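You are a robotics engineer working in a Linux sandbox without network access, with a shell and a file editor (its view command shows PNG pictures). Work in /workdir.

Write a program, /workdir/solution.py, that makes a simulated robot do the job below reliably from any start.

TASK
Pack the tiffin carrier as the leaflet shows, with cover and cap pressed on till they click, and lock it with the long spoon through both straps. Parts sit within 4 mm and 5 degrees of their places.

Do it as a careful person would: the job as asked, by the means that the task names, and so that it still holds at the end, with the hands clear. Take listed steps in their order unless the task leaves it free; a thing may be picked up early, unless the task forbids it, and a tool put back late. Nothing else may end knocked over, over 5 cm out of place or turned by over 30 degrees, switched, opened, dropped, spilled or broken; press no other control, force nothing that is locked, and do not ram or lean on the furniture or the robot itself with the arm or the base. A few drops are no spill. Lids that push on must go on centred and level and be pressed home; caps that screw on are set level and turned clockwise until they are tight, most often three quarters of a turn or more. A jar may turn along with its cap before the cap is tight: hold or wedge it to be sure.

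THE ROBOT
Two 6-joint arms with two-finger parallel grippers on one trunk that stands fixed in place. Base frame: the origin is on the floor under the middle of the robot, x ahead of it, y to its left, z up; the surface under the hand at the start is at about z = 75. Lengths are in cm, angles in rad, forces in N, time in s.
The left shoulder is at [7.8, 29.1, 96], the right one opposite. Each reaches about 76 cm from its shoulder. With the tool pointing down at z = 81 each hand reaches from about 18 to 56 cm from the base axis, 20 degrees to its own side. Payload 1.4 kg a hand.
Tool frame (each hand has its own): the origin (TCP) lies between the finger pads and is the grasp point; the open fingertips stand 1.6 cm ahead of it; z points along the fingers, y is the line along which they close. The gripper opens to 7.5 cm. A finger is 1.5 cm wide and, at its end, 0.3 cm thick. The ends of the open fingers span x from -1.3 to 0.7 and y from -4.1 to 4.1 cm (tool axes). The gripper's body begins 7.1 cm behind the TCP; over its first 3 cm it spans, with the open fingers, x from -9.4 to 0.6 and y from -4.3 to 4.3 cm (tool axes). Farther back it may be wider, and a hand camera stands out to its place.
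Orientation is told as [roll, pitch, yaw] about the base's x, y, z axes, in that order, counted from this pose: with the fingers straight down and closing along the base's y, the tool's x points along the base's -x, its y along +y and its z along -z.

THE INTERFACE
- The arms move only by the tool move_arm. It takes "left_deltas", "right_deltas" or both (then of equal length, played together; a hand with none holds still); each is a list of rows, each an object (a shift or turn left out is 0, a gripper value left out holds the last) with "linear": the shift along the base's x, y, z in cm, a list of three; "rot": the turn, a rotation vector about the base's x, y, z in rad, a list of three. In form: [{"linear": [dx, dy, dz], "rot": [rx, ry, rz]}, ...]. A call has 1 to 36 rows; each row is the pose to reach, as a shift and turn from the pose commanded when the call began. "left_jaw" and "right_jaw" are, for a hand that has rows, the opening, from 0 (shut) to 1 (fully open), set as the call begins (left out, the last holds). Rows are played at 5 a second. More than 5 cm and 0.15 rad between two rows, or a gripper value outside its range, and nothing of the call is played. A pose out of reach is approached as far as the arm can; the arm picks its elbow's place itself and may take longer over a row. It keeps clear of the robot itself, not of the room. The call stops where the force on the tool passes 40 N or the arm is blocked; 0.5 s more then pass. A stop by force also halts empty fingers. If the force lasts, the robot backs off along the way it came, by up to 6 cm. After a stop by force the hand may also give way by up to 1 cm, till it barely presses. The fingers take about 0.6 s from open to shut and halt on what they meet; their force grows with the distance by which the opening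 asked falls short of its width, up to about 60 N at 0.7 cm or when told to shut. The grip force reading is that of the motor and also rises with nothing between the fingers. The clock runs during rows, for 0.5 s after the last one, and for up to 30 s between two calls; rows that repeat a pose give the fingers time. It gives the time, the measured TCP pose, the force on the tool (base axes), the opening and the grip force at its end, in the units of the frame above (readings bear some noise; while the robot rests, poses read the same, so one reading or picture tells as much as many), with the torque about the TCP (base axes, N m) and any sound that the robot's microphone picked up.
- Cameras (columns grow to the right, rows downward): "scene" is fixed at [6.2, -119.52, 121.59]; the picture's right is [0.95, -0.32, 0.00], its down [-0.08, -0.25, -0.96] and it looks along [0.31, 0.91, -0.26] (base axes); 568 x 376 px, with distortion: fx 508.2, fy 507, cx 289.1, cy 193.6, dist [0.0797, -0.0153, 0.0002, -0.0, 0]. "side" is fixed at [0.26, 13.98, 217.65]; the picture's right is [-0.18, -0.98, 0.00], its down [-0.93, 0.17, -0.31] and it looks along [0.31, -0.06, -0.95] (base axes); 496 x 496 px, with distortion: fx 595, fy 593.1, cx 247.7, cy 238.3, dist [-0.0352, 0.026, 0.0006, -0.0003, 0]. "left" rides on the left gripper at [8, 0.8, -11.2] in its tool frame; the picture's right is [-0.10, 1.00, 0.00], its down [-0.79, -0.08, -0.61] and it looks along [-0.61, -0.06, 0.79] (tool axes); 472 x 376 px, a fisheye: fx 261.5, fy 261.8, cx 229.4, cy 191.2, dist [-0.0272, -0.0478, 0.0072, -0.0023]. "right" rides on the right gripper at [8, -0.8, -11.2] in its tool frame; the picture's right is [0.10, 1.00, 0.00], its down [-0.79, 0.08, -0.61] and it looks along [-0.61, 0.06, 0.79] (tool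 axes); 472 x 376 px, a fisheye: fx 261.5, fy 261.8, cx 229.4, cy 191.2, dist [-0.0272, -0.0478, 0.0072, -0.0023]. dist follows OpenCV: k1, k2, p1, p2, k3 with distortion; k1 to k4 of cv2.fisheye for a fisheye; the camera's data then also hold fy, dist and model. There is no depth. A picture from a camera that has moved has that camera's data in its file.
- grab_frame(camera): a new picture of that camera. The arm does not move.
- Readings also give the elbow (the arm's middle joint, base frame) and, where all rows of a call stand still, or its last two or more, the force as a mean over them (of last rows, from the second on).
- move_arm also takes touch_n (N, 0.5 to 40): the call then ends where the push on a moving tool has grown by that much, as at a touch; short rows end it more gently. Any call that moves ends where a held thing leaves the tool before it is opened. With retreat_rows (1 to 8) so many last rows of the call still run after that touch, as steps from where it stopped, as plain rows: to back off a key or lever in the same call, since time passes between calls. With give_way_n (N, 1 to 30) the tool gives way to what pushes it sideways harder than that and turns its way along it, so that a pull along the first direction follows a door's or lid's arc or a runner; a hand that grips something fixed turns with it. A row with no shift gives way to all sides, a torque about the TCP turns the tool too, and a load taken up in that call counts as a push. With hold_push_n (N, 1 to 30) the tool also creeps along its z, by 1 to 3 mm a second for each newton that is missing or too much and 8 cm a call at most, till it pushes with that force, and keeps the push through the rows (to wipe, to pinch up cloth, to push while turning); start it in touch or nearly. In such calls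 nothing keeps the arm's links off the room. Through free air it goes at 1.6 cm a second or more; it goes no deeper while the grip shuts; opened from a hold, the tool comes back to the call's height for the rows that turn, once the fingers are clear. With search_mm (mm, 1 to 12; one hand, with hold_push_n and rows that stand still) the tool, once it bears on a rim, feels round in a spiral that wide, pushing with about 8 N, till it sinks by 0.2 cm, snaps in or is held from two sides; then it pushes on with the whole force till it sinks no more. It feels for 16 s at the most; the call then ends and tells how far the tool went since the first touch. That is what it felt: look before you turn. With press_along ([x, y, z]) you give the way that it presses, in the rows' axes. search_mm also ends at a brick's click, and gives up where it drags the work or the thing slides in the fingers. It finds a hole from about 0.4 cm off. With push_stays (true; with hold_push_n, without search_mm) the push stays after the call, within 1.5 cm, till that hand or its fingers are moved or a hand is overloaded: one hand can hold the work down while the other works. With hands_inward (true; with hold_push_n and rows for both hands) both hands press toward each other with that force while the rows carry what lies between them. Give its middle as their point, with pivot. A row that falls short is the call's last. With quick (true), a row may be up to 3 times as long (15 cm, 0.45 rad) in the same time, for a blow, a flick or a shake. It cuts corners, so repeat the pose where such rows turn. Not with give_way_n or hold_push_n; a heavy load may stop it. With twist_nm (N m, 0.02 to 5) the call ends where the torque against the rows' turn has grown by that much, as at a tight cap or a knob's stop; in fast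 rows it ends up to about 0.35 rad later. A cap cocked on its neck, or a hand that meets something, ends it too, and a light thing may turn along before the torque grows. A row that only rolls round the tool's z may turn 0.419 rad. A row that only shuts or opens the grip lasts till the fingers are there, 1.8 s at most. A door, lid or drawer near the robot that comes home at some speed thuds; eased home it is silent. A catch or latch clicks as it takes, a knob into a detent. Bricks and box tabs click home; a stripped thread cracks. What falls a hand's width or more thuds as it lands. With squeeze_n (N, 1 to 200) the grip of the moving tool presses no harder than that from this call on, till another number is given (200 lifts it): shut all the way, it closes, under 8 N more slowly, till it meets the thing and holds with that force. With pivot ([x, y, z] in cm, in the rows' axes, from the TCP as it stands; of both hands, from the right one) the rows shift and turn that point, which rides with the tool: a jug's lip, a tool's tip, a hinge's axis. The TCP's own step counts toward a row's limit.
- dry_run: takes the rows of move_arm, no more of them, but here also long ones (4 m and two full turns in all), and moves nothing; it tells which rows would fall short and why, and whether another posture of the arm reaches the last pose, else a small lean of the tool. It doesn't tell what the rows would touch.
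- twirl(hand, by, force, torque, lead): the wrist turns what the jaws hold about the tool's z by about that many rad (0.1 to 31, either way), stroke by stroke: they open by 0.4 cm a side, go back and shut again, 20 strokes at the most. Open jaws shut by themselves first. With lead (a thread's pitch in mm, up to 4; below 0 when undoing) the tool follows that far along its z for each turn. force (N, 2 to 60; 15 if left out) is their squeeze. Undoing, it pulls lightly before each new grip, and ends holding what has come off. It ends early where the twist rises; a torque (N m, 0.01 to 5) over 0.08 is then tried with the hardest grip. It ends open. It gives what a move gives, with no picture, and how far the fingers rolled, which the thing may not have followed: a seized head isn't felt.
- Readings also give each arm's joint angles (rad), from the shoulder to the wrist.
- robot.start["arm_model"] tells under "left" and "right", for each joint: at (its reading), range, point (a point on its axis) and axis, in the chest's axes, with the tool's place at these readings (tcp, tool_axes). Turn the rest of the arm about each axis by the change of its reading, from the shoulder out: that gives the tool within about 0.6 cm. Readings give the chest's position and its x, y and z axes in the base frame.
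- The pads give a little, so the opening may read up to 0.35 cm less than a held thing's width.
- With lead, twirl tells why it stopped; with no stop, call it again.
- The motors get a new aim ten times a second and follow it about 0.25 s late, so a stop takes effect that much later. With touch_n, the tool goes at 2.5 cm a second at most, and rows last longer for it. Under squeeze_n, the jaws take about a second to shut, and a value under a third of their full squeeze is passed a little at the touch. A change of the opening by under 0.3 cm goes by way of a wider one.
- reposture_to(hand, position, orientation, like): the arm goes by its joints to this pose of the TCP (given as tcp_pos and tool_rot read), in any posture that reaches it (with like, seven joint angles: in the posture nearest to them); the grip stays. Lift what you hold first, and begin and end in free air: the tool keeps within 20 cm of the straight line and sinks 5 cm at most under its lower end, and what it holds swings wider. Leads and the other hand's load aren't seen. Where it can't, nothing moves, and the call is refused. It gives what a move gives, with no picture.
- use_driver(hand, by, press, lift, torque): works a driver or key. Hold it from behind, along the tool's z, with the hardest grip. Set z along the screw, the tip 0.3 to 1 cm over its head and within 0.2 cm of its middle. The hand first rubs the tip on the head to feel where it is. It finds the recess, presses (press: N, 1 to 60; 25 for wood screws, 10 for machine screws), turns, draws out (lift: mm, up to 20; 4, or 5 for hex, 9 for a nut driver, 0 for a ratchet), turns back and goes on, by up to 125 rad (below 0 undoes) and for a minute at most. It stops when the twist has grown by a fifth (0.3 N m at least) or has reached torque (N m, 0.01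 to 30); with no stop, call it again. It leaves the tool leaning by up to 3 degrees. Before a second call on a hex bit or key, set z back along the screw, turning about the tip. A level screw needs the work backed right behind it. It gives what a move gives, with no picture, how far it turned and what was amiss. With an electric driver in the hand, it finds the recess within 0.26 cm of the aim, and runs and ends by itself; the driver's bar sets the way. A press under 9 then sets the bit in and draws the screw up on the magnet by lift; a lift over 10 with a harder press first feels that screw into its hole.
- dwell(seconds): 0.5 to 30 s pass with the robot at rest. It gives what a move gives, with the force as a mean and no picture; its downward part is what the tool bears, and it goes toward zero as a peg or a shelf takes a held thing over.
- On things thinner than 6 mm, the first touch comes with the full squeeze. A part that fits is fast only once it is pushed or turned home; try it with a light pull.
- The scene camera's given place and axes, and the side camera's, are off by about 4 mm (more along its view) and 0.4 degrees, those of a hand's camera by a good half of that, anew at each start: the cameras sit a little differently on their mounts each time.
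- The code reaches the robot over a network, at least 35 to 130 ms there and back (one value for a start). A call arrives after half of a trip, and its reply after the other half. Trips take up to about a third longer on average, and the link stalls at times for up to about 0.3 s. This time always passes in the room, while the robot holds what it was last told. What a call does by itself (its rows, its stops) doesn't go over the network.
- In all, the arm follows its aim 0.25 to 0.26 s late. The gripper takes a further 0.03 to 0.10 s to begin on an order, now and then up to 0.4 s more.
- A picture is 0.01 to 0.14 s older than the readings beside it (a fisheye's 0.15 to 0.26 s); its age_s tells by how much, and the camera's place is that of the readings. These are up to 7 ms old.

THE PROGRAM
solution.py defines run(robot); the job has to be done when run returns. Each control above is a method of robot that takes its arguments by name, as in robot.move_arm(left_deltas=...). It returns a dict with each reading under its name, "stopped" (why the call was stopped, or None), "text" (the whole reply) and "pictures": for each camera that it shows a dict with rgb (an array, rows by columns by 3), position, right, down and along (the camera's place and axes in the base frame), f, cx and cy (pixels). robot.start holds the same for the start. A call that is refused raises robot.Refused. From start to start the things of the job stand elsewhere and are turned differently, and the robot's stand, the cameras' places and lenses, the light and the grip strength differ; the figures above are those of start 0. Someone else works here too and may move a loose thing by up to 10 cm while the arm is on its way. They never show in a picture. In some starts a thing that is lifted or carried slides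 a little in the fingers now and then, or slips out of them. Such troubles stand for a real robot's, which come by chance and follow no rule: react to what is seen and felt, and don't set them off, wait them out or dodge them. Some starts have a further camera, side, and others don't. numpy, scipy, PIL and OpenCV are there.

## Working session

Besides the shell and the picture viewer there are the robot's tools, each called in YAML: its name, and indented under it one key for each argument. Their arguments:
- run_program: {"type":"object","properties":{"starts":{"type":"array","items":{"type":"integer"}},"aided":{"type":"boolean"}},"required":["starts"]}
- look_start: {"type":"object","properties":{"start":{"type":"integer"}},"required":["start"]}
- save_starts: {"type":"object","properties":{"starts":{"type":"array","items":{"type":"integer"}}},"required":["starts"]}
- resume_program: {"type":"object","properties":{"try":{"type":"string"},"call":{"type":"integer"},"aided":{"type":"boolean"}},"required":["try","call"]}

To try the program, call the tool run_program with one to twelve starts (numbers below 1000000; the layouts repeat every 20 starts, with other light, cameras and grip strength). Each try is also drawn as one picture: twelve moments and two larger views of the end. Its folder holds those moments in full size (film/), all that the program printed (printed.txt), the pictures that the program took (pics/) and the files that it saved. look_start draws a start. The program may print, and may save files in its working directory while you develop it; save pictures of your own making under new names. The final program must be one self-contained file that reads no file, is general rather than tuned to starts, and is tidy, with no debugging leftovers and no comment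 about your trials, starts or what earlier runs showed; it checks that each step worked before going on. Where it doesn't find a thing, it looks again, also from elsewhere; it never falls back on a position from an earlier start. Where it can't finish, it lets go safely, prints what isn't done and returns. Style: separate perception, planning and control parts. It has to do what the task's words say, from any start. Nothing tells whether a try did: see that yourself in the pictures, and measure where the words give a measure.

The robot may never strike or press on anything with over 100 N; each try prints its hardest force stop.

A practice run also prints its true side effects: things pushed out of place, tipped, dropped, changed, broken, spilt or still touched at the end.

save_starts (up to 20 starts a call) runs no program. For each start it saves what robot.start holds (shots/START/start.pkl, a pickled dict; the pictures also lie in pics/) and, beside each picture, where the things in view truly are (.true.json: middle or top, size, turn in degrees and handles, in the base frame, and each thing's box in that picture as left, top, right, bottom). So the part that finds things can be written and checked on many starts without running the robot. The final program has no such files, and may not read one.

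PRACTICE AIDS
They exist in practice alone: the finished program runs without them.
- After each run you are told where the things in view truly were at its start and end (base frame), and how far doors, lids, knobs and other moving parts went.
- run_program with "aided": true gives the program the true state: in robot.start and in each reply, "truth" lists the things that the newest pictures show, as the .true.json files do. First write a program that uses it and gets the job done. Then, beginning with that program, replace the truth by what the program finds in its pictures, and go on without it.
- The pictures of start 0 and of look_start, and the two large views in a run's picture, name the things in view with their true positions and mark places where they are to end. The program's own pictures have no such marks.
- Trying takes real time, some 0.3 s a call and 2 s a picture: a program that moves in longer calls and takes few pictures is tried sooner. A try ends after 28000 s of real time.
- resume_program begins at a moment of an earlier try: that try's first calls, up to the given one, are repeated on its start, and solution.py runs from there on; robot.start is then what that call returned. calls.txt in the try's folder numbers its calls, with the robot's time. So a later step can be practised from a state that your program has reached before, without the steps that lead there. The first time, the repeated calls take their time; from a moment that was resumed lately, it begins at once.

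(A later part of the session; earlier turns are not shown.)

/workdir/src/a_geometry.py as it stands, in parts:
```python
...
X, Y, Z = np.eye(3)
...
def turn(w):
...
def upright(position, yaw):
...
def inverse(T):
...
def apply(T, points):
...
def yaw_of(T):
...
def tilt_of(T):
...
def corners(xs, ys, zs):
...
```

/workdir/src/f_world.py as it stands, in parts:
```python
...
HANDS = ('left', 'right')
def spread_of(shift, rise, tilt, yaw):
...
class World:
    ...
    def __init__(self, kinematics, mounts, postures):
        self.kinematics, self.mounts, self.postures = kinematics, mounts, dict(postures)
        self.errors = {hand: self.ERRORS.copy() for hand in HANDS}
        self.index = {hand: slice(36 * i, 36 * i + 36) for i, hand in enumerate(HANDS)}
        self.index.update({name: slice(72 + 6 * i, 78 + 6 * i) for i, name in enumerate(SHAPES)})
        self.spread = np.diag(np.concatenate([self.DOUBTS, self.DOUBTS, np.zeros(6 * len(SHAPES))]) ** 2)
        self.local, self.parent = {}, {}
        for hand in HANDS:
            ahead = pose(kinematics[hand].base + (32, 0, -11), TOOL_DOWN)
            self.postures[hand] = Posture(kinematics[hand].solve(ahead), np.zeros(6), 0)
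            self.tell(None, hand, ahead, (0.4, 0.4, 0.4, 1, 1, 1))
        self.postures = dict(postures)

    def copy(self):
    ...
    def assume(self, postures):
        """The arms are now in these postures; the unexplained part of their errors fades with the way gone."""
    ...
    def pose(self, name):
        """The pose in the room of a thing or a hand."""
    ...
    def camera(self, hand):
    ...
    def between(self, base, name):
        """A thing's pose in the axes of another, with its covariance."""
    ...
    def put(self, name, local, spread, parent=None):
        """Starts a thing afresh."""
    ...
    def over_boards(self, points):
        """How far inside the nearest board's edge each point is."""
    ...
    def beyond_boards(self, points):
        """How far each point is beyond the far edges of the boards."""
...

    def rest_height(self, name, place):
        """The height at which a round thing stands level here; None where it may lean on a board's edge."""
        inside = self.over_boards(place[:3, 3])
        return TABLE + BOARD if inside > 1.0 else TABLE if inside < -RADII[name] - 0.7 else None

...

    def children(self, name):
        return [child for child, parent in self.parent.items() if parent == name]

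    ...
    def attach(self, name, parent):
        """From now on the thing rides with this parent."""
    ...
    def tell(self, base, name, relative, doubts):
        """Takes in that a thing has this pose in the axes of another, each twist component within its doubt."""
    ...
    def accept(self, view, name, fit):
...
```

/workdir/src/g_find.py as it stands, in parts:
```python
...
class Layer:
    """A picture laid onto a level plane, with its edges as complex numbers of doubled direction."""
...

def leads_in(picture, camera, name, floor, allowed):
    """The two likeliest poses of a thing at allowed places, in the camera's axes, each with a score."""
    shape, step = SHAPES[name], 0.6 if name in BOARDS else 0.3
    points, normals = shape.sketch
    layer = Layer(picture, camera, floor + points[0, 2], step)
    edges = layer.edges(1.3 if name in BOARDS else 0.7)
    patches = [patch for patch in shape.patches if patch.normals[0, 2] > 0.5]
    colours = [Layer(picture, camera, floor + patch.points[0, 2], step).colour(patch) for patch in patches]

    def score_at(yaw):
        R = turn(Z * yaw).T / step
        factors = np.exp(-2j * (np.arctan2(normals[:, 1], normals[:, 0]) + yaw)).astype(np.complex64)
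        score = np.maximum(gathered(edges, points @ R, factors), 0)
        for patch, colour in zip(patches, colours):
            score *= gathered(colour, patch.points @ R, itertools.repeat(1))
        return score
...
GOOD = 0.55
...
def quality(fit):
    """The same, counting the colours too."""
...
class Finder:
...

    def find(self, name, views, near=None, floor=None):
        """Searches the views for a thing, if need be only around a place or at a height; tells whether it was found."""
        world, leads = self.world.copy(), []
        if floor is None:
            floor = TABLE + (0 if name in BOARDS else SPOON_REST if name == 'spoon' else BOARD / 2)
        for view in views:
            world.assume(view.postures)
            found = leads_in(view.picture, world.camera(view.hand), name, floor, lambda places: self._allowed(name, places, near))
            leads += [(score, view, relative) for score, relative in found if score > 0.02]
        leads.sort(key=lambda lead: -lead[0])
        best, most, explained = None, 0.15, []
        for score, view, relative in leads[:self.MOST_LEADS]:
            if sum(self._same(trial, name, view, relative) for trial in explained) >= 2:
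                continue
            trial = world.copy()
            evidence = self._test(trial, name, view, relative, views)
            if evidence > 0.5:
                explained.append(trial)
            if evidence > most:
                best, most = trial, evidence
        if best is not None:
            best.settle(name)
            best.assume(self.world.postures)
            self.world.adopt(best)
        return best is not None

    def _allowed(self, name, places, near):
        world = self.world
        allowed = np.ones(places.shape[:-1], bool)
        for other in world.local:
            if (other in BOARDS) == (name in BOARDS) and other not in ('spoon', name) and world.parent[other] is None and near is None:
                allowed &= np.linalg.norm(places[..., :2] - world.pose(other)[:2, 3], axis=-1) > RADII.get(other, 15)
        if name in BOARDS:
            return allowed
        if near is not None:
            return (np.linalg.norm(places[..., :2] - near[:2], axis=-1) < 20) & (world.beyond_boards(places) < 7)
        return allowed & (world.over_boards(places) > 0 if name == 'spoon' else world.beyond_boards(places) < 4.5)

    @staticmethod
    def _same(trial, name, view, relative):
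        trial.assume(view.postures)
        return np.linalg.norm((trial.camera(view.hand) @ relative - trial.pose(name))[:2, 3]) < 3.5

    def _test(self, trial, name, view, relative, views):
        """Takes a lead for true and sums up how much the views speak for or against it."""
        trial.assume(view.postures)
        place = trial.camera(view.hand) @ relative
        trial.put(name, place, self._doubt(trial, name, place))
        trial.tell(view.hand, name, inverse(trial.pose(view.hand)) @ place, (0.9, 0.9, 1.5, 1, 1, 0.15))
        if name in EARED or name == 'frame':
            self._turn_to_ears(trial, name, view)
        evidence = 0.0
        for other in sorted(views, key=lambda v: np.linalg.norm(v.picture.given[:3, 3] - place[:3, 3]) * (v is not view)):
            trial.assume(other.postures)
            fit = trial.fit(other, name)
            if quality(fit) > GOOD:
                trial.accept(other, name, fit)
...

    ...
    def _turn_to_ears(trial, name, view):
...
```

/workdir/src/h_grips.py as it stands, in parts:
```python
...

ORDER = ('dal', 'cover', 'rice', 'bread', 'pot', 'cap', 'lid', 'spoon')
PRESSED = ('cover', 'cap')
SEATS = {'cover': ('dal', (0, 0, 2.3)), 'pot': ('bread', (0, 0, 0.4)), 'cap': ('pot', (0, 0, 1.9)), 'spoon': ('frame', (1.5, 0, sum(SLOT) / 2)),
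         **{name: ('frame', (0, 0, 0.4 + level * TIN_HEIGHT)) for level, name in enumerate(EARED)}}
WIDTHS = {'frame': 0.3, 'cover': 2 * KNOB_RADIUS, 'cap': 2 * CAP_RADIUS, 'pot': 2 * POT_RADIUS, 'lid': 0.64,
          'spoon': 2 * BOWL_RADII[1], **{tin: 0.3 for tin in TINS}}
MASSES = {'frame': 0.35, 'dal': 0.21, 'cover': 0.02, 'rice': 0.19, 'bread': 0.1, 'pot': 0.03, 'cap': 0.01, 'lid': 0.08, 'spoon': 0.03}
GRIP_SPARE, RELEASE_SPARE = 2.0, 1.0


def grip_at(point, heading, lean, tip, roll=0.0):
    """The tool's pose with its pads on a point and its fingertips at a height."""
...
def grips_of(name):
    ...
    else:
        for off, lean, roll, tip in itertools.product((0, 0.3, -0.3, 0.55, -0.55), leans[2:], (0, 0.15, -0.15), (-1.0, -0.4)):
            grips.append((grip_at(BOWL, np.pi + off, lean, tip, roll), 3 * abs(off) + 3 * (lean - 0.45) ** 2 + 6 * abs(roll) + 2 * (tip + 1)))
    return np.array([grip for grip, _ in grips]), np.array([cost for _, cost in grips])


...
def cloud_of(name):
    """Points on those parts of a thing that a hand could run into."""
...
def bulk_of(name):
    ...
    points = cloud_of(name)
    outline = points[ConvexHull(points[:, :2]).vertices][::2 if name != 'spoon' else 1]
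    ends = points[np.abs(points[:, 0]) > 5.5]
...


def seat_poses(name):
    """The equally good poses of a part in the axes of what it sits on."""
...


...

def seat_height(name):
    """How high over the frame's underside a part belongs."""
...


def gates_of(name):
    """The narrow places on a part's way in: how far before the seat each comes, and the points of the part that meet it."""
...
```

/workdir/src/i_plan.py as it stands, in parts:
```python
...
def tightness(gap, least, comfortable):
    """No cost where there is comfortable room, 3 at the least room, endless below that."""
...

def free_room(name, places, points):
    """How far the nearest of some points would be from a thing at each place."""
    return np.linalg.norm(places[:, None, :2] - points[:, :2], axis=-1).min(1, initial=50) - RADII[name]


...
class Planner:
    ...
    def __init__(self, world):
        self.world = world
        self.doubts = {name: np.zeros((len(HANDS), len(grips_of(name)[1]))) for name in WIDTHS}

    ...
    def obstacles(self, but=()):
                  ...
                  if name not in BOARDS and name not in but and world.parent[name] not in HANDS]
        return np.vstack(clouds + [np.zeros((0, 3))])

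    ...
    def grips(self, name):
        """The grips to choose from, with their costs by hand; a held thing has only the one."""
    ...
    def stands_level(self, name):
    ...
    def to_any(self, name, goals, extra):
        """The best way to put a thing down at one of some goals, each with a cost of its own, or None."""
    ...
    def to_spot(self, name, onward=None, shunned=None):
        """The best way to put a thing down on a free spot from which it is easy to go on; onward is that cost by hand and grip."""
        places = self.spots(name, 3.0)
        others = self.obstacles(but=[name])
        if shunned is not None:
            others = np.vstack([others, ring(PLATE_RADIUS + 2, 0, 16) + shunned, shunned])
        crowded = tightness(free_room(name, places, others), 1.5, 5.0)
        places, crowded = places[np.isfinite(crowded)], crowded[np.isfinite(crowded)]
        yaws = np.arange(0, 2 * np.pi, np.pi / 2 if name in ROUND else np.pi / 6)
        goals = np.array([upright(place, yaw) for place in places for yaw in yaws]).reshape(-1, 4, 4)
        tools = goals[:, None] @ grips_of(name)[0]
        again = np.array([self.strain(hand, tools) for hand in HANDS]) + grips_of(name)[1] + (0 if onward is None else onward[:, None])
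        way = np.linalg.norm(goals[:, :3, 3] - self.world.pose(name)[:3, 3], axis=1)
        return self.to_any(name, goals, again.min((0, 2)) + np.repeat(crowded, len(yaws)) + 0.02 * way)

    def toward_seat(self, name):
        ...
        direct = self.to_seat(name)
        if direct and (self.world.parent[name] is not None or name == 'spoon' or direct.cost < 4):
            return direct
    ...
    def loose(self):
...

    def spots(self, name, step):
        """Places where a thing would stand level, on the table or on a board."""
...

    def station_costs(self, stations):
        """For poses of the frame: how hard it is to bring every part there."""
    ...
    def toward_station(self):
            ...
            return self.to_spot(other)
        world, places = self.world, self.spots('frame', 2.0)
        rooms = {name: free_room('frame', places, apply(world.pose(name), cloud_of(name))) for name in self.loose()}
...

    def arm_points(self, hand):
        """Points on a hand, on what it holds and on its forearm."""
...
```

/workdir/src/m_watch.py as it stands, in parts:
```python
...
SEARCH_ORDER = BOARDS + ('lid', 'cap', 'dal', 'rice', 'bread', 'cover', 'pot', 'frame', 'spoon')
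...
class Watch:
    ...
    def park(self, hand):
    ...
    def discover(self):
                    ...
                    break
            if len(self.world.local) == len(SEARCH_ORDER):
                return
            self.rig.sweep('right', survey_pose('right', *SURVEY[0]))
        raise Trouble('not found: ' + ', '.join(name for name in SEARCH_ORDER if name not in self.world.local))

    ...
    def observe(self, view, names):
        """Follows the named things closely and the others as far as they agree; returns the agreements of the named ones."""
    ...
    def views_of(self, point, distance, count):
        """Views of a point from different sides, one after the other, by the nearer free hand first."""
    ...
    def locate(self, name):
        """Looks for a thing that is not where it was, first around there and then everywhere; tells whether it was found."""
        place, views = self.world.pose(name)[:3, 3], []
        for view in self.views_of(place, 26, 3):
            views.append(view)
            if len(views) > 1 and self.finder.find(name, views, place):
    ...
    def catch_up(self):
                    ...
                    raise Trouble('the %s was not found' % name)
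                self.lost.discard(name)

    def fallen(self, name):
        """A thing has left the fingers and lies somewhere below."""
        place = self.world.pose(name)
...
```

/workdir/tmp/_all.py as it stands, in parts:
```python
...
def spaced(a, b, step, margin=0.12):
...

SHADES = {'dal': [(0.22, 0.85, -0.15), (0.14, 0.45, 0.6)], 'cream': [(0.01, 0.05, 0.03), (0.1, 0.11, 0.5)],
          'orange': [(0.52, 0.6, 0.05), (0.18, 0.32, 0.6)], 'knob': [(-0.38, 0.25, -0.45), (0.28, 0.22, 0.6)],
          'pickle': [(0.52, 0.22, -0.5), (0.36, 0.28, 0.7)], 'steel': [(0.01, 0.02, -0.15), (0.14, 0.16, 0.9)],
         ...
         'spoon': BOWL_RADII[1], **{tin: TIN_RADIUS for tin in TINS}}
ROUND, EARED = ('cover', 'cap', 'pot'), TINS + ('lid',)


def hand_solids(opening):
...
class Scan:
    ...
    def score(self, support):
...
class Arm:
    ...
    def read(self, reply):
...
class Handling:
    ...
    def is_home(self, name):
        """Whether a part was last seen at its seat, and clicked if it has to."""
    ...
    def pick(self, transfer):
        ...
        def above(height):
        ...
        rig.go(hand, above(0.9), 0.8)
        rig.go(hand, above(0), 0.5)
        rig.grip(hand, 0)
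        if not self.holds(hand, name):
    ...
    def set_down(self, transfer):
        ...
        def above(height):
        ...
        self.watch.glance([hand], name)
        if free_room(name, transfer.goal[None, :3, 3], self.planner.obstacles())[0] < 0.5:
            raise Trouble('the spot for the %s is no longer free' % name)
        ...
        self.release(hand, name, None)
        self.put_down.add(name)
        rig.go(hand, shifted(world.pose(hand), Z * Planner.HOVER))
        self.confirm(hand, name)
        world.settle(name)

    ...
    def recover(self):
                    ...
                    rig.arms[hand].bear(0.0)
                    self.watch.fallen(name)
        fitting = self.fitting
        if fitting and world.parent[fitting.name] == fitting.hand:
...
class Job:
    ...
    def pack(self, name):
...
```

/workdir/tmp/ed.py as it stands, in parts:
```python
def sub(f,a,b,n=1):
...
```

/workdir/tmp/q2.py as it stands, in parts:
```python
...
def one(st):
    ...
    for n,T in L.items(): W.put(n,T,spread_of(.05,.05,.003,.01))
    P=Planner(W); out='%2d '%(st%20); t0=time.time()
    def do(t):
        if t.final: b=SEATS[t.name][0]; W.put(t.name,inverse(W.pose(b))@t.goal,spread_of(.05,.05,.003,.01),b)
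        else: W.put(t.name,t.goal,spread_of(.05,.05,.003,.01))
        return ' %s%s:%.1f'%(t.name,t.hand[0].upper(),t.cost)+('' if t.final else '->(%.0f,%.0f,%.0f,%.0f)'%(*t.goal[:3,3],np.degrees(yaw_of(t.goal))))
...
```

View /workdir/tmp/a.jpg

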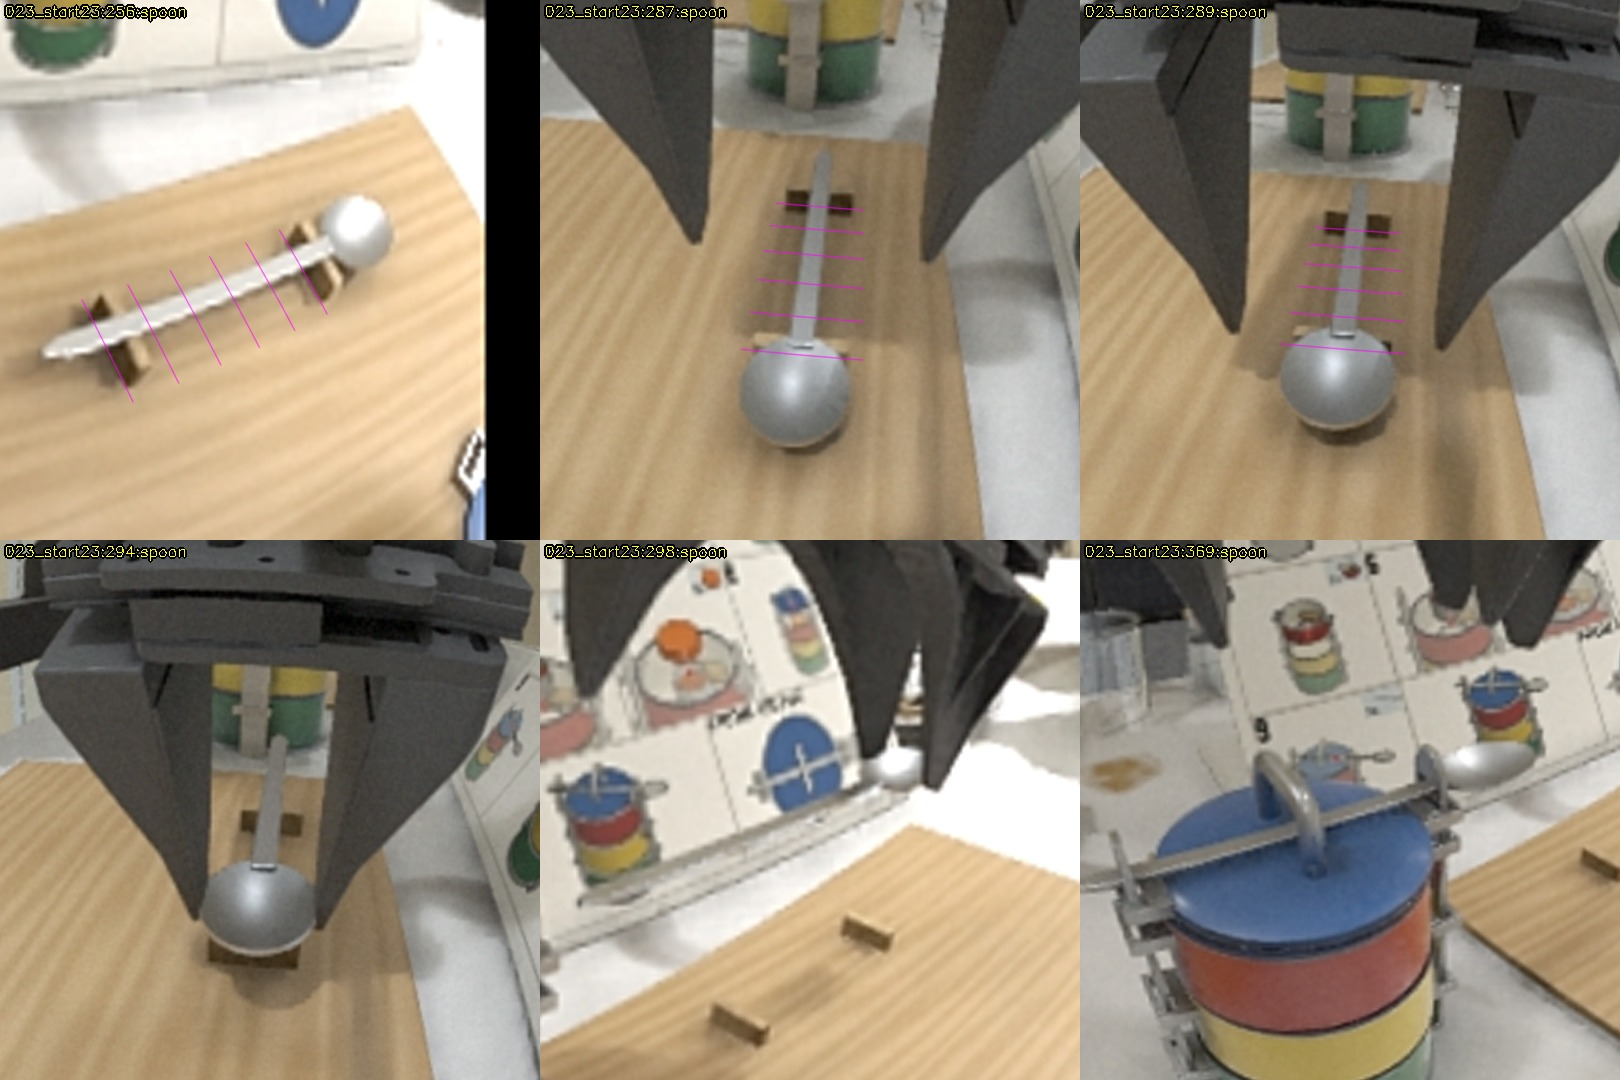

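```bash
cd /workdir/tmp && export OMP_NUM_THREADS=1 OPENBLAS_NUM_THREADS=1 && python - <<'E'
from ed import sub
import re
# seats belong to the models now, as the search needs them too
h=open('/workdir/src/h_grips.py').read()
a=h.index("SEATS = {"); b=h.index("WIDTHS = {")
seats=h[a:b].replace('(1.5, 0,','(1.47, 0,'); h=h[:a]+h[b:]
a=h.index("def seat_height(name):"); b=h.index("def gates_of")
sh=h[a:b]; h=h[:a]+h[b:]
open('/workdir/src/h_grips.py','w').write(h)
sub('c_',"""ROUND, EARED = ('cover', 'cap', 'pot'), TINS + ('lid',)

""","""ROUND, EARED = ('cover', 'cap', 'pot'), TINS + ('lid',)
"""+seats+"\n\n"+sh[:-1])
sub('h_',"""        for off, lean, roll, tip in itertools.product((0, 0.3, -0.3, 0.55, -0.55), leans[2:], (0, 0.15, -0.15), (-1.0, -0.4)):
            grips.append((grip_at(BOWL, np.pi + off, lean, tip, roll), 3 * abs(off) + 3 * (lean - 0.45) ** 2 + 6 * abs(roll) + 2 * (tip + 1)))
""","""        for way, off, lean, (roll, tip) in itertools.product((np.pi, 0), (0, 0.3, -0.3, 0.55, -0.55), leans[1:],
                                                             ((0, -1.0), (0.15, -1.0), (-0.15, -1.0), (0, -0.5), (0, -0.33))):
            cost = 3 * abs(off) + 6 * abs(roll) + (3 * (lean - 0.45) ** 2 if tip == -1.0 else 1 + 6 * (tip + 0.5) + 3 * lean)
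            grips.append((grip_at(BOWL, way + off, lean, tip, roll), cost))
""")
sub('h_',"""GRIP_SPARE, RELEASE_SPARE = 2.0, 1.0
""","""GRIP_SPARE, RELEASE_SPARE = 2.0, 1.0
SPOON_RESTS = corners((-6, 4.3), np.linspace(-1.6, 1.6, 5), (-0.2, -0.8))
""")
sub('h_','''def seat_poses(name):''','''def spine_of(name):
    """Points within a thing's radius of which all of it lies, seen from above."""
    return spaced((-8, 0, 0), (7.5, 0, 0), 1.5) if name == 'spoon' else np.zeros((1, 3))


def seat_poses(name):''')
sub('i_','''def free_room(name, places, points):
    """How far the nearest of some points would be from a thing at each place."""
    return np.linalg.norm(places[:, None, :2] - points[:, :2], axis=-1).min(1, initial=50) - RADII[name]
''','''def spines(name, poses):
    return spine_of(name) @ poses[:, :3, :3].transpose(0, 2, 1) + poses[:, None, :3, 3]


def free_room(name, poses, points):
    """How far the nearest of some points would be from a thing in each pose."""
    return KDTree(points[:, :2]).query(spines(name, poses)[..., :2])[0].min(1) - RADII[name]
''')
sub('i_','''        self.doubts = {''','''        self.fixtures = np.zeros((0, 3))
        self.doubts = {''')
sub('i_','return np.vstack(clouds + [np.zeros((0, 3))])','return np.vstack(clouds + [self.fixtures])')
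sub('i_','''        places = self.spots(name, 3.0)
        others = self.obstacles(but=[name])
''','''        goals = self.spots(name, 3.0, np.arange(0, 2 * np.pi, np.pi / 2 if name in ROUND else np.pi / 6))
        others = self.obstacles(but=[name])
''')
sub('i_','''        crowded = tightness(free_room(name, places, others), 1.5, 5.0)
        places, crowded = places[np.isfinite(crowded)], crowded[np.isfinite(crowded)]
        yaws = np.arange(0, 2 * np.pi, np.pi / 2 if name in ROUND else np.pi / 6)
        goals = np.array([upright(place, yaw) for place in places for yaw in yaws]).reshape(-1, 4, 4)
''','''        crowded = tightness(free_room(name, goals, others), 1.5, 5.0)
        goals, crowded = goals[np.isfinite(crowded)], crowded[np.isfinite(crowded)]
''')
sub('i_','again.min((0, 2)) + np.repeat(crowded, len(yaws)) + 0.02 * way)','again.min((0, 2)) + crowded + 0.02 * way)')
sub('i_',"""        if direct and (self.world.parent[name] is not None or name == 'spoon' or direct.cost < 4):""","""        if direct and (self.world.parent[name] is not None or direct.cost < (12 if name == 'spoon' else 4)):""")
s=open('/workdir/src/i_plan.py').read()
a=s.index("    def spots(self"); b=s.index("    def station_costs")
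s=s[:a]+'''    def spots(self, name, step, yaws):
        """Poses in which a thing would stand level, on the table or on a board; the spoon's are a little above that."""
        world, radius = self.world, RADII[name] + 0.8
        boards = np.vstack([apply(world.pose(board), SHAPES[board].solids[0].points) for board in BOARDS])
        low, high = boards.min(0) + (2.5, 4, 0), boards.max(0) - (0, 4, 0)
        poses = np.array([upright(place, yaw) for place in corners(*map(np.arange, low[:2], high[:2], (step, step)), (TABLE,)) for yaw in yaws])
        points = spines(name, poses)
        inside = world.over_boards(points)
        level = (inside > radius).all(1) | (inside < -radius).all(1)
        within = (points[..., :2] >= low[:2] - 0.01).all(-1) & (points[..., 1] < high[1]) & (world.beyond_boards(points) < -radius - 1)
        poses[:, 2, 3] += BOARD * (inside[:, 0] > 0) + 1.15 * (name == 'spoon')
        return poses[level & within.all(1)]

'''+s[b:]
a=s.index("        world, places = self.world, self.spots('frame', 2.0)"); b=s.index("    def arm_points")
s=s[:a]+'''        world, stations = self.world, self.spots('frame', 2.0, np.arange(8) * np.pi / 8)
        rooms = {name: free_room('frame', stations, apply(world.pose(name), cloud_of(name))) for name in self.loose()}
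        crowded = sum(np.minimum(tightness(room, 2.0, 4.5), np.inf if name == 'spoon' else 3.0) for name, room in rooms.items())
        stations, crowded = stations[crowded < 7], crowded[crowded < 7]
        *costs, staying = self.station_costs(np.concatenate([stations, world.pose('frame')[None]]))
        way = np.linalg.norm(stations[:, :3, 3] - world.pose('frame')[:3, 3], axis=1)
        costs = costs + crowded + 1.5 * (stations[:, 2, 3] > TABLE) + 0.05 * way
        move = self.to_any('frame', np.concatenate([stations, stations @ upright((0, 0, 0), np.pi)]), np.tile(costs, 2))
        if self.stands_level('frame') and (move is None or staying < move.cost + 2):
            return None
        for name in self.loose():
            if move and world.parent['frame'] is None and free_room('frame', move.goal[None], apply(world.pose(name), cloud_of(name)))[0] < 2.0:
                return self.to_spot(name, shunned=move.goal[:3, 3])
        return move

'''+s[b:]
open('/workdir/src/i_plan.py','w').write(s)
sub('a_','ConvexHull','ConvexHull, KDTree')
sub('o_h',"transfer.goal[None, :3, 3], self.planner.obstacles()","transfer.goal[None], self.planner.obstacles()")
sub('o_h',"""        self.put_down.add(name)
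""","""        self.put_down.add(name)
        if name == 'spoon':
            world.lower(name, 0.3)
""")
sub('o_h',"""        rig.go(hand, above(0), 0.5)
""","""        shallow = name == 'spoon' and apply(grip, (0.7, 0, 1.6))[2] > -0.4
        rig.go(hand, above(-0.25 if shallow else 0), 0.5, free=not shallow)
""")
s=open('/workdir/src/f_world.py').read()
a=s.index("    def rest_height(self"); b=s.index("    def children(self")
s=s[:a]+'''    def rest_pose(self, name, place):
        """How a thing would rest here; None where it may lean on a board's edge."""
        inside = self.over_boards(apply(place, X[None] * ([[-8], [7]] if name == 'spoon' else 0)))
        level = upright((*place[:2, 3], TABLE + BOARD * (inside.min() > 1.0)), yaw_of(place))
        if name in BOARDS or (name == 'frame' and inside.min() <= 1.0):
            return upright((*place[:2, 3], TABLE), yaw_of(place))
        if name == 'spoon' and place[2, 3] > TABLE + SPOON_REST - 0.45:
            return upright((*place[:2, 3], TABLE + SPOON_REST), yaw_of(place))
        if inside.min() <= 1.0 and inside.max() >= -RADII[name] - 0.7:
            return None
        return level @ SPOON_LYING if name == 'spoon' else level

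    def settle(self, name):
        """Takes in that a thing rests on the table or a board, unless it plainly does not."""
        place, spread = self.between(None, name)
        rest = self.rest_pose(name, place)
        if rest is not None and abs(rest[2, 3] - place[2, 3]) < 0.1 + 3 * np.sqrt(spread[2, 2]) and tilt_of(place) < 0.15:
            self.tell(None, name, rest, (9, 9, 0.03, 0.003, 0.003, 9))

    def lower(self, name, doubt):
        """A thing has dropped onto what is below it, within this many cm of straight down."""
        place = upright((*self.pose(name)[:2, 3], TABLE), yaw_of(self.pose(name)))
        rest = self.rest_pose(name, place)
        self.put(name, place if rest is None else rest, spread_of(doubt, doubt / 3, doubt / 10, doubt / 5))

    def topmost(self, name):
        """The highest of the parts that stand on a thing, or the thing itself."""
        return max([name] + [self.topmost(child) for child in self.children(name) if child != 'spoon'], key=lambda part: self.pose(part)[2, 3])

'''+s[b:]
open('/workdir/src/f_world.py','w').write(s)
sub('c_',"""
SHADES = {""","""SPOON_LYING = pose(Z * 0.335, turn(Y * -0.024))

SHADES = {""")
s=open('/workdir/src/m_watch.py').read()
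a=s.index("    def fallen(self")
s=s[:a].rstrip()+'\n'
open('/workdir/src/m_watch.py','w').write(s)
sub('o_h',"""                    self.watch.fallen(name)
""","""                    world.lower(name, 3.0)
                    self.watch.lost.add(name)
""")
sub('m_',"""            if len(self.world.local) == len(SEARCH_ORDER):
                return
""","""            if len(self.world.local) == len(SEARCH_ORDER):
                self.planner.fixtures = apply(self.world.pose('spoon'), SPOON_RESTS)
                return
""")
sub('m_',"""                self.lost.discard(name)
""","""                self.lost.discard(name)
                if name != 'frame' and self.world.pose(name)[2, 3] > TABLE + 0.1 and self.finder.in_carrier(name, self.world.pose(name)[:3, 3]):
                    self.world.attach(name, SEATS[name][0])
""")
sub('m_',"""        place, views = self.world.pose(name)[:3, 3], []
        for view in self.views_of(place, 26, 3):""","""        place, views = self.world.pose(name)[:3, 3], []
        high = name == 'frame' or self.finder.in_carrier(name, place)
        for view in self.views_of(place + Z * high * (TABLE + 6 - place[2]), 26, 3):""")
s=open('/workdir/src/g_find.py').read()
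s=s.replace('''def leads_in(picture, camera, name, floor, allowed):
    """The two likeliest poses of a thing at allowed places, in the camera's axes, each with a score."""
    shape, step = SHAPES[name], 0.6 if name in BOARDS else 0.3
    points, normals = shape.sketch
    layer = Layer(picture, camera, floor + points[0, 2], step)
''','''def leads_in(picture, camera, name, top, floor, allowed):
    """The two likeliest poses of a thing, known by its topmost part, at allowed places; in the camera's axes, each with a score."""
    shape, step = SHAPES[top], 0.6 if name in BOARDS else 0.3
    points, normals = shape.sketch
    level = floor + (seat_height(top) - seat_height(name) if top != name else 0)
    layer = Layer(picture, camera, level + points[0, 2], step)
''').replace("Layer(picture, camera, floor + patch.points[0, 2], step)","Layer(picture, camera, level + patch.points[0, 2], step)")
a=s.index("    def find(self"); b=s.index("        leads.sort(")
s=s[:a]+'''    def find(self, name, views, near=None):
        """Searches the views for a thing, if need be only around a place; tells whether it was found."""
        world, leads = self.world.copy(), []
        top = world.topmost(name) if name in world.local else name
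        for view, (floor, allowed) in itertools.product(views, self._grounds(name, near)):
            world.assume(view.postures)
            found = leads_in(view.picture, world.camera(view.hand), name, top, floor, allowed)
            leads += [(score, view, relative) for score, relative in found if score > 0.02]
'''+s[b:]
s=s.replace("evidence = self._test(trial, name, view, relative, views)","evidence = self._test(trial, name, top, view, relative, views)")
s=s.replace('''    def _allowed(self''','''    def in_carrier(self, name, places):
        """Whether a part at each place would be in or on the carrier, which has to be ready for it."""
        world = self.world
        ready = name in SEATS and all(world.parent.get(part) == SEATS[part][0] for part in ORDER[:ORDER.index(name)])
        reach = 8 if name == 'spoon' else 3
        return ready & (np.linalg.norm(places[..., :2] - world.pose('frame')[:2, 3], axis=-1) < reach)

    def _grounds(self, name, near):
        """The heights at which a thing may stand, each with a test of the places where it may."""
        floors = [0 if name in BOARDS else SPOON_REST if name == 'spoon' else BOARD / 2] + [0.75] * (name == 'spoon' and near is not None)
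        grounds = [(TABLE + floor, functools.partial(self._allowed, name, near)) for floor in floors]
        if near is not None and name != 'frame' and self.in_carrier(name, self.world.pose('frame')[:3, 3]):
            seat = self.world.pose('frame')[2, 3] + seat_height(name)
            highest = STRAP_TOP - TIN_EARS[0] - seat_height(name) if name in TINS else 0 if name == 'spoon' else 2
            grounds += [(seat + rise, functools.partial(self.in_carrier, name)) for rise in np.arange(0, highest + 1, 2)]
        return grounds

    def _allowed(self''').replace("def _allowed(self, name, places, near):","def _allowed(self, name, near, places):")
a=s.index("    def _test(self"); b=s.index("    @staticmethod\n    def _turn_to_ears")
s=s[:a]+'''    def _test(self, trial, name, top, view, relative, views):
        """Takes a lead for true and sums up how much the views speak for or against it."""
        trial.assume(view.postures)
        place = trial.camera(view.hand) @ relative
        trial.put(name, place, self._doubt(trial, name, place))
        trial.tell(view.hand, name, inverse(trial.pose(view.hand)) @ place, (0.9, 0.9, 1.5, 1, 1, 0.15))
        if name in EARED or name == 'frame':
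            self._turn_to_ears(trial, name, view)
        evidence = 0.0
        for other in sorted(views, key=lambda v: np.linalg.norm(v.picture.given[:3, 3] - place[:3, 3]) * (v is not view)):
            trial.assume(other.postures)
            for part in dict.fromkeys((top, name)):
                fit = trial.fit(other, part)
                if quality(fit) > GOOD:
                    trial.accept(other, part, fit)
                elif other is view and part == top:
                    return 0.0
                if fit is not None:
                    evidence += (quality(fit) - 0.48) * min(1.0, fit.scan.weight.sum() / 40)
        return evidence

    @staticmethod
    def _doubt(world, name, place):
        rest = world.rest_pose(name, place)
        if name in BOARDS:
            return spread_of(10, 0.02, 0.001, 1)
        if name == 'spoon':
            return spread_of(10, 0.05, 0.005, 1) if abs(place[2, 3] - TABLE - SPOON_REST) < 0.1 else spread_of(10, 0.5, 0.08, 1)
        level = rest is not None and abs(rest[2, 3] - place[2, 3]) < 0.6
        return spread_of(10, 0.5 if place[2, 3] < TABLE + 1 else 0.9, 0.02 if level else 0.2, 0.001 if name in ROUND else 1)

'''+s[b:]
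open('/workdir/src/g_find.py','w').write(s)
sub('h_',"""ORDER = ('dal', 'cover', 'rice', 'bread', 'pot', 'cap', 'lid', 'spoon')
PRESSED = ('cover', 'cap')
""","")
sub('c_',"""ROUND, EARED = ('cover', 'cap', 'pot'), TINS + ('lid',)
""","""ROUND, EARED, PRESSED = ('cover', 'cap', 'pot'), TINS + ('lid',), ('cover', 'cap')
ORDER = ('dal', 'cover', 'rice', 'bread', 'pot', 'cap', 'lid', 'spoon')
""")
sub('p_','''        for hand in HANDS:
            self.watch.park(hand)
        self.todo = [name for name in ORDER if not self.hands.is_home(name)]
        return True
''','''        """A last look at the finished carrier, with the hands clear of it."""
        if not self.pack('spoon'):
            return False
        for view in self.watch.views_of(self.world.pose('lid')[:3, 3], 24, 1):
            self.watch.observe(view, ['frame', 'lid', 'spoon'])
        for hand in HANDS:
            self.watch.park(hand)
        self.todo = [name for name in ORDER if not self.hands.is_home(name)]
        return 'spoon' not in self.todo
''')
E
sed -i "s/P=Planner(W); out/P=Planner(W); P.fixtures=apply(W.pose('spoon'),SPOON_RESTS); out/; s/else: W.put(t.name,t.goal,spread_of(.05,.05,.003,.01))/else: W.put(t.name,t.goal,spread_of(.05,.05,.003,.01)); t.name=='spoon' and W.lower('spoon',.3)/" q2.py; head -22 ../src/a_geometry.py; python q2.py 9 10 8 2 5 4
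```

```text
import copy
import functools
import itertools
import re

import numpy as np
import cv2
from scipy.spatial import ConvexHull, KDTree
from scipy.spatial.transform import Rotation

# ======================================================================================
# Geometry: poses are 4x4 matrices, twists are (shift, turn) in the pose's own axes.
# ======================================================================================

X, Y, Z = np.eye(3)
TOOL_DOWN = np.diag([-1.0, 1.0, -1.0])


def unit(v):
    return v / (np.linalg.norm(v, axis=-1, keepdims=True) + 1e-12)


 9  frameR:12.9->(42,-12,75,-23) | dalR:1.7 coverR:1.2 riceR:0.5 breadL:0.4 potL:4.0 capR:1.1 lidR:1.0 spoonR:6.0 3s
10  dalL:1.2->(48,12,76,0) frameR:9.3->(42,-11,75,-90) | dalL:1.1 coverR:1.7 riceR:0.5 breadL:0.3 potL:3.9 capL:2.1 lidR:0.0 spoonR:2.5 6s
 8  frameR:5.4->(36,-10,75,-45) | dalL:1.1 coverR:0.9 riceR:0.8 breadL:0.1 potL:2.6 capL:1.8 lidR:0.0 spoonR:0.5 3s
 2  coverR:2.9->(47,-19,76,-90) frameR:7.6->(39,5,75,0) | dalL:1.2 coverR:0.5 riceL:0.5 breadL:0.0 potL:3.4 capL:1.1 lidR:0.2 spoonR:1.1 8s
 5  riceR:0.5->(44,-23,76,0) frameL:8.0->(43,3,75,-68) | dalR:1.1 coverL:0.4 riceR:0.7 breadL:0.0 potL:1.2 capL:3.5 lidR:0.2 spoonR:1.3 8s
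 4  frameL:8.9->(40,-5,75,0) | dalR:1.5 coverL:0.6 riceR:0.5 breadL:0.1 potL:11.2 capR:1.2 lidR:0.3 spoonR:0.6 4s
```

```bash
cd /workdir; ls; ls runs | tail -12; wc -l src/*.py; cat tmp/dev.py tmp/harness.py tmp/ed.py
```

```text
pics
runs
shots
solution.py
src
start0
tmp
014_start23
015_start23
016_start23
017_start23
018_start9
019_start21
019_start23
020_start23
021_start23
022_start0
023_start23
024_start3
   112 src/a_geometry.py
   168 src/b_shapes.py
   192 src/c_models.py
   204 src/d_fit.py
    96 src/e_kinematics.py
   261 src/f_world.py
   198 src/g_find.py
   104 src/h_grips.py
   333 src/i_plan.py
   127 src/k_arm.py
   132 src/l_rig.py
   119 src/m_watch.py
   129 src/n_fitting.py
   125 src/o_handling.py
   104 src/p_job.py
  2404 total
import sys,glob,pickle,json,time,os
_src=''.join(open(f).read() for f in sorted(glob.glob('/workdir/src/*.py')))
open('/workdir/tmp/_all.py','w').write(_src)
exec(compile(_src,'/workdir/tmp/_all.py','exec'))
np.set_printoptions(precision=2,suppress=True,linewidth=170)
NAMES={'carrier frame':'frame','dal tin':'dal','rice tin':'rice','bread tin':'bread','carrier lid':'lid','dal cover':'cover','pot cap':'cap','pickle pot':'pot','locking spoon':'spoon','first tiffin board':'board1','second tiffin board':'board2'}
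def true_poses(things):
    out={}
    for t in things:
        n=NAMES.get(t['name'])
        if n is None: continue
        c=np.array(t['centre'],float)
        if n.startswith('board'): c[2]=75
        elif n=='spoon': c[2]=76.95
        else: c[2]-=t['size'][2]/2
        out[n]=(upright(c,np.radians(t['yaw'])),t.get('tilt',0))
    return out
def truth_of(start):
    th=[]
    for f in glob.glob(f'/workdir/shots/{start%20}/pics/*.true.json'): th+=json.load(open(f))['things']
    d=true_poses(th)
    if start%20==9: d['board1']=(upright([50.8,11,75],-np.pi/2),0)
    return d
def draw(pic,fits,k=3,crop=False,flip=True,size=None):
    im=cv2.resize(np.clip(pic.raw*1.15,0,255).astype(np.uint8),None,fx=k,fy=k,interpolation=cv2.INTER_CUBIC); A=[]
    for f in fits:
        if f is None: continue
        px=pic.project(apply(f.relative,f.scan.edges.points)); A.append(px)
        for p,h in zip(px,f.hits):
            cv2.circle(im,tuple(int(v) for v in np.rint(((p+.5)*k-.5)*8)),8 if k<5 else 10,(0,255,0) if h>0.5 else (255,0,0),-1,cv2.LINE_AA,3)
    if crop and A:
        A=np.vstack(A); c=(A.min(0)+A.max(0))/2; h=(A.max(0)-A.min(0)).max()/2+8
        lo=np.maximum(((c-h)*k).astype(int),0); hi=((c+h)*k).astype(int); im=im[lo[1]:hi[1],lo[0]:hi[0]]
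    if size: s=size/max(im.shape[:2]); im=cv2.resize(im,None,fx=s,fy=s,interpolation=cv2.INTER_AREA)
    return im[::-1,::-1].copy() if flip and pic.fisheye else im
def grid(ims,n,path='/workdir/tmp/a.jpg'):
    ims=list(ims)
    h=max(i.shape[0] for i in ims); w=max(i.shape[1] for i in ims)
    ims=[np.pad(i,((0,h-i.shape[0]),(0,w-i.shape[1]),(0,0))) for i in ims]
    while len(ims)%n: ims.append(np.zeros_like(ims[0]))
    cv2.imwrite(path,np.vstack([np.hstack(ims[i:i+n]) for i in range(0,len(ims),n)])[:,:,::-1],[cv2.IMWRITE_JPEG_QUALITY,92])
def label(im,t):
    im=np.ascontiguousarray(im); cv2.putText(im,t,(4,16),0,0.5,(0,0,0),3); cv2.putText(im,t,(4,16),0,0.5,(255,255,0),1); return im
def read_tool(r,h): return pose(r[h+'_tcp_pos'],Rotation.from_euler('xyz',r[h+'_tool_rot']).as_matrix()@TOOL_DOWN)
def survey_data(st,run='01[01]'):
    S,log=pickle.load(open(glob.glob(f'/workdir/runs/{run}_start{st}/log.pkl')[0],'rb'))
    K={h:Kinematics(S,h) for h in HANDS}
    mounts={h:inverse(read_tool(S,h))@Picture(h,S['pictures'][h]).given for h in HANDS}
    views=[]
    for h,p,q,side,op,oq in log:
        pic=Picture(h,p); o='left' if h=='right' else 'right'
        qq=K[h].solve(pic.given@inverse(mounts[h]))
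        v=View(pic,{h:Posture(qq,side,op),o:Posture(oq,np.zeros(6),7.5)}); v.q=q; views.append(v)
    return World(K,mounts,views[0].postures),views
from dev import *
import dev, traceback
class Spy:
    def __init__(s,robot,base=0):
        s.r=robot; s.n=base; s.start=robot.start; s.Refused=robot.Refused; s.truth={}; s.log=open('calls.log','a'); s.pics=0; s.things=None
    def __getattr__(s,k):
        f=getattr(s.r,k)
        def g(**kw):
            s.n+=1; r=f(**kw)
            if r.get('truth'):
                tr=r['truth']; s.things=tr['things'] if isinstance(tr,dict) else tr; s.truth=true_poses(s.things)
            if k=='grab_frame': s.pics+=1
            else:
                h='left' if 'left_deltas' in kw or kw.get('hand')=='left' else 'right'
                snd=[l for l in r['text'].split('\n') if l.strip() and not re.match(r'(time_s|(left|right)_[a-z_ ]*|chest [a-z]*|truth|\w+ joints allow.*of):',l)]+([r['stopped']] if r.get('stopped') else [])
                print(s.n,k[:4],h[0],len(kw.get(h+'_deltas',[])),{a:b for a,b in kw.items() if 'deltas' not in a and b is not None} or '',r[h+'_tcp_pos'],r[h+'_force'],r[h+'_opening'],np.array(r[h+'_joint angles'])[[0,1,3,4,5,6]] if snd else '',snd or '',file=s.log,flush=True)
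            s.last=r
            return r
        return g
    def __reduce__(s): return (dict,())
SPY=None; JOB=None
def log(*a): print(*a,file=SPY.log,flush=True)
_fit=World.fit; _obs=Watch.observe
def observe(self,view,names):
    fits={}; tried={}
    def rec(w,v,n):
        f=_fit(w,v,n)
        if f is not None and (n not in fits or agreement(f)>agreement(fits[n])+.08): fits[n]=f; tried[n]=tried.get(n,-1)+1
        return f
    World.fit=rec
    try: q=_obs(self,view,names)
    finally: World.fit=_fit
    W=self.world; s=''
    for n,f in fits.items(): s+=' %s%s %.2f/%d/%.0f'%(n,'*'*tried[n],f.share(),f.count,f.surprise)
    log(SPY.n,'look',view.hand[0],s)
    os.makedirs('dbg',exist_ok=True)
    pickle.dump((view.hand,view.picture.data,{n:(f.relative,f.scan.edges.points,f.hits) for n,f in fits.items()},{n:W.pose(n) for n in list(W.local)+list(HANDS)},W.camera(view.hand),getattr(SPY,'things',None),view.postures),open('dbg/%03d.pkl'%SPY.n,'wb'))
    return q
Watch.observe=observe
_pi=Picture.__init__
def pinit(self,camera,data): _pi(self,camera,data); self.data=data
Picture.__init__=pinit
def after(cls,meth,fn):
    old=getattr(cls,meth)
    def new(self,*a,**k):
        r=old(self,*a,**k); fn(self,r,*a); return r
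    setattr(cls,meth,new)
def before(cls,meth,fn):
    old=getattr(cls,meth)
    def new(self,*a,**k):
        fn(self,*a); return old(self,*a,**k)
    setattr(cls,meth,new)
def state(F,r=None):
    rel,sp=F.world.between(F.base,F.name); k=[1,1,1,100,100,100]
    log('      ',F.name,twist_between(F.seat,rel)*k,'sd',np.sqrt(np.diag(sp))*k,('tip',F.misses(SPOON_TIP*X)) if F.name=='spoon' else '')
after(Fitting,'look',state)
before(Handling,'pick',lambda J,t:log('== pick',t.name,t.hand,'%.1f'%t.cost,'final' if t.final else t.goal[:3,3]))
after(Handling,'pick',lambda J,r,t:(log('   held',twist_between(inverse(t.grip),J.world.local[t.name])),checkpoint(JOB,t=t)))
after(Handling,'seat',lambda J,r,t:log('== seated',t.name,J.world.local[t.name][:3,3],'%.3f'%tilt_of(J.world.local[t.name]),SPY.truth.get(t.name,[np.eye(4)])[0][:3,3]-SPY.truth.get('frame',[np.eye(4)])[0][:3,3]))
after(Handling,'seat',lambda J,r,t:checkpoint(JOB))
after(Handling,'set_down',lambda J,r,t:checkpoint(JOB))
after(Watch,'discover',lambda J,r:checkpoint(JOB))
before(Handling,'recover',lambda J:checkpoint(JOB))
after(Finder,'find',lambda F,r,n,*a:log('== find',n,r,F.world.pose(n)[:3,3] if r else '') if len(F.world.local)==11 or not r else None)
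_ti=Trouble.__init__
def tinit(self,*a): _ti(self,*a); log('!! TROUBLE',*a)
Trouble.__init__=tinit
def checkpoint(job,**extra):
    os.makedirs('ck',exist_ok=True); pickle.dump((job,extra),open('ck/%03d.pkl'%SPY.n,'wb')); log('[ck %d]'%SPY.n)
def begin(robot,resume=None):
    global SPY,JOB
    if resume is None:
        SPY=Spy(robot); JOB=Job(SPY); return JOB,{}
    run,n=resume; SPY=Spy(robot,n)
    job,extra=pickle.load(open('/workdir/runs/%s/ck/%03d.pkl'%(run,n),'rb')); job.rig.robot=SPY
    for a in job.rig.arms.values(): a.robot=SPY
    if not hasattr(job,'hands'):
        job.hands=Handling(job.watch); job.transfer=None; job.planner.__init__(job.world); job.todo=[n for n in ORDER if job.world.parent[n] in (None,)+HANDS]; job.hands.clicked={n for n in PRESSED if n not in job.todo}
    JOB=job
    return job,extra
def go_on(job):
    job.watch.discover=lambda:None
    if len(job.todo)<len(ORDER) or job.world.parent['dal']: job.place_frame=lambda:True
    job.run()
_gs=lambda self:{k:v for k,v in self.__dict__.items() if k not in ('discover','place_frame')}
Job.__getstate__=_gs; Watch.__getstate__=_gs
def spy(): return SPY
def sub(f,a,b,n=1):
    f='/workdir/'+f if '/' in f else [p for p in __import__('glob').glob('/workdir/src/*.py') if p.split('/')[-1].startswith(f)][0]
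    s=open(f).read(); assert a in s,(f,a); assert n==0 or s.count(a)==1,(f,a,s.count(a)); open(f,'w').write(s.replace(a,b))
```

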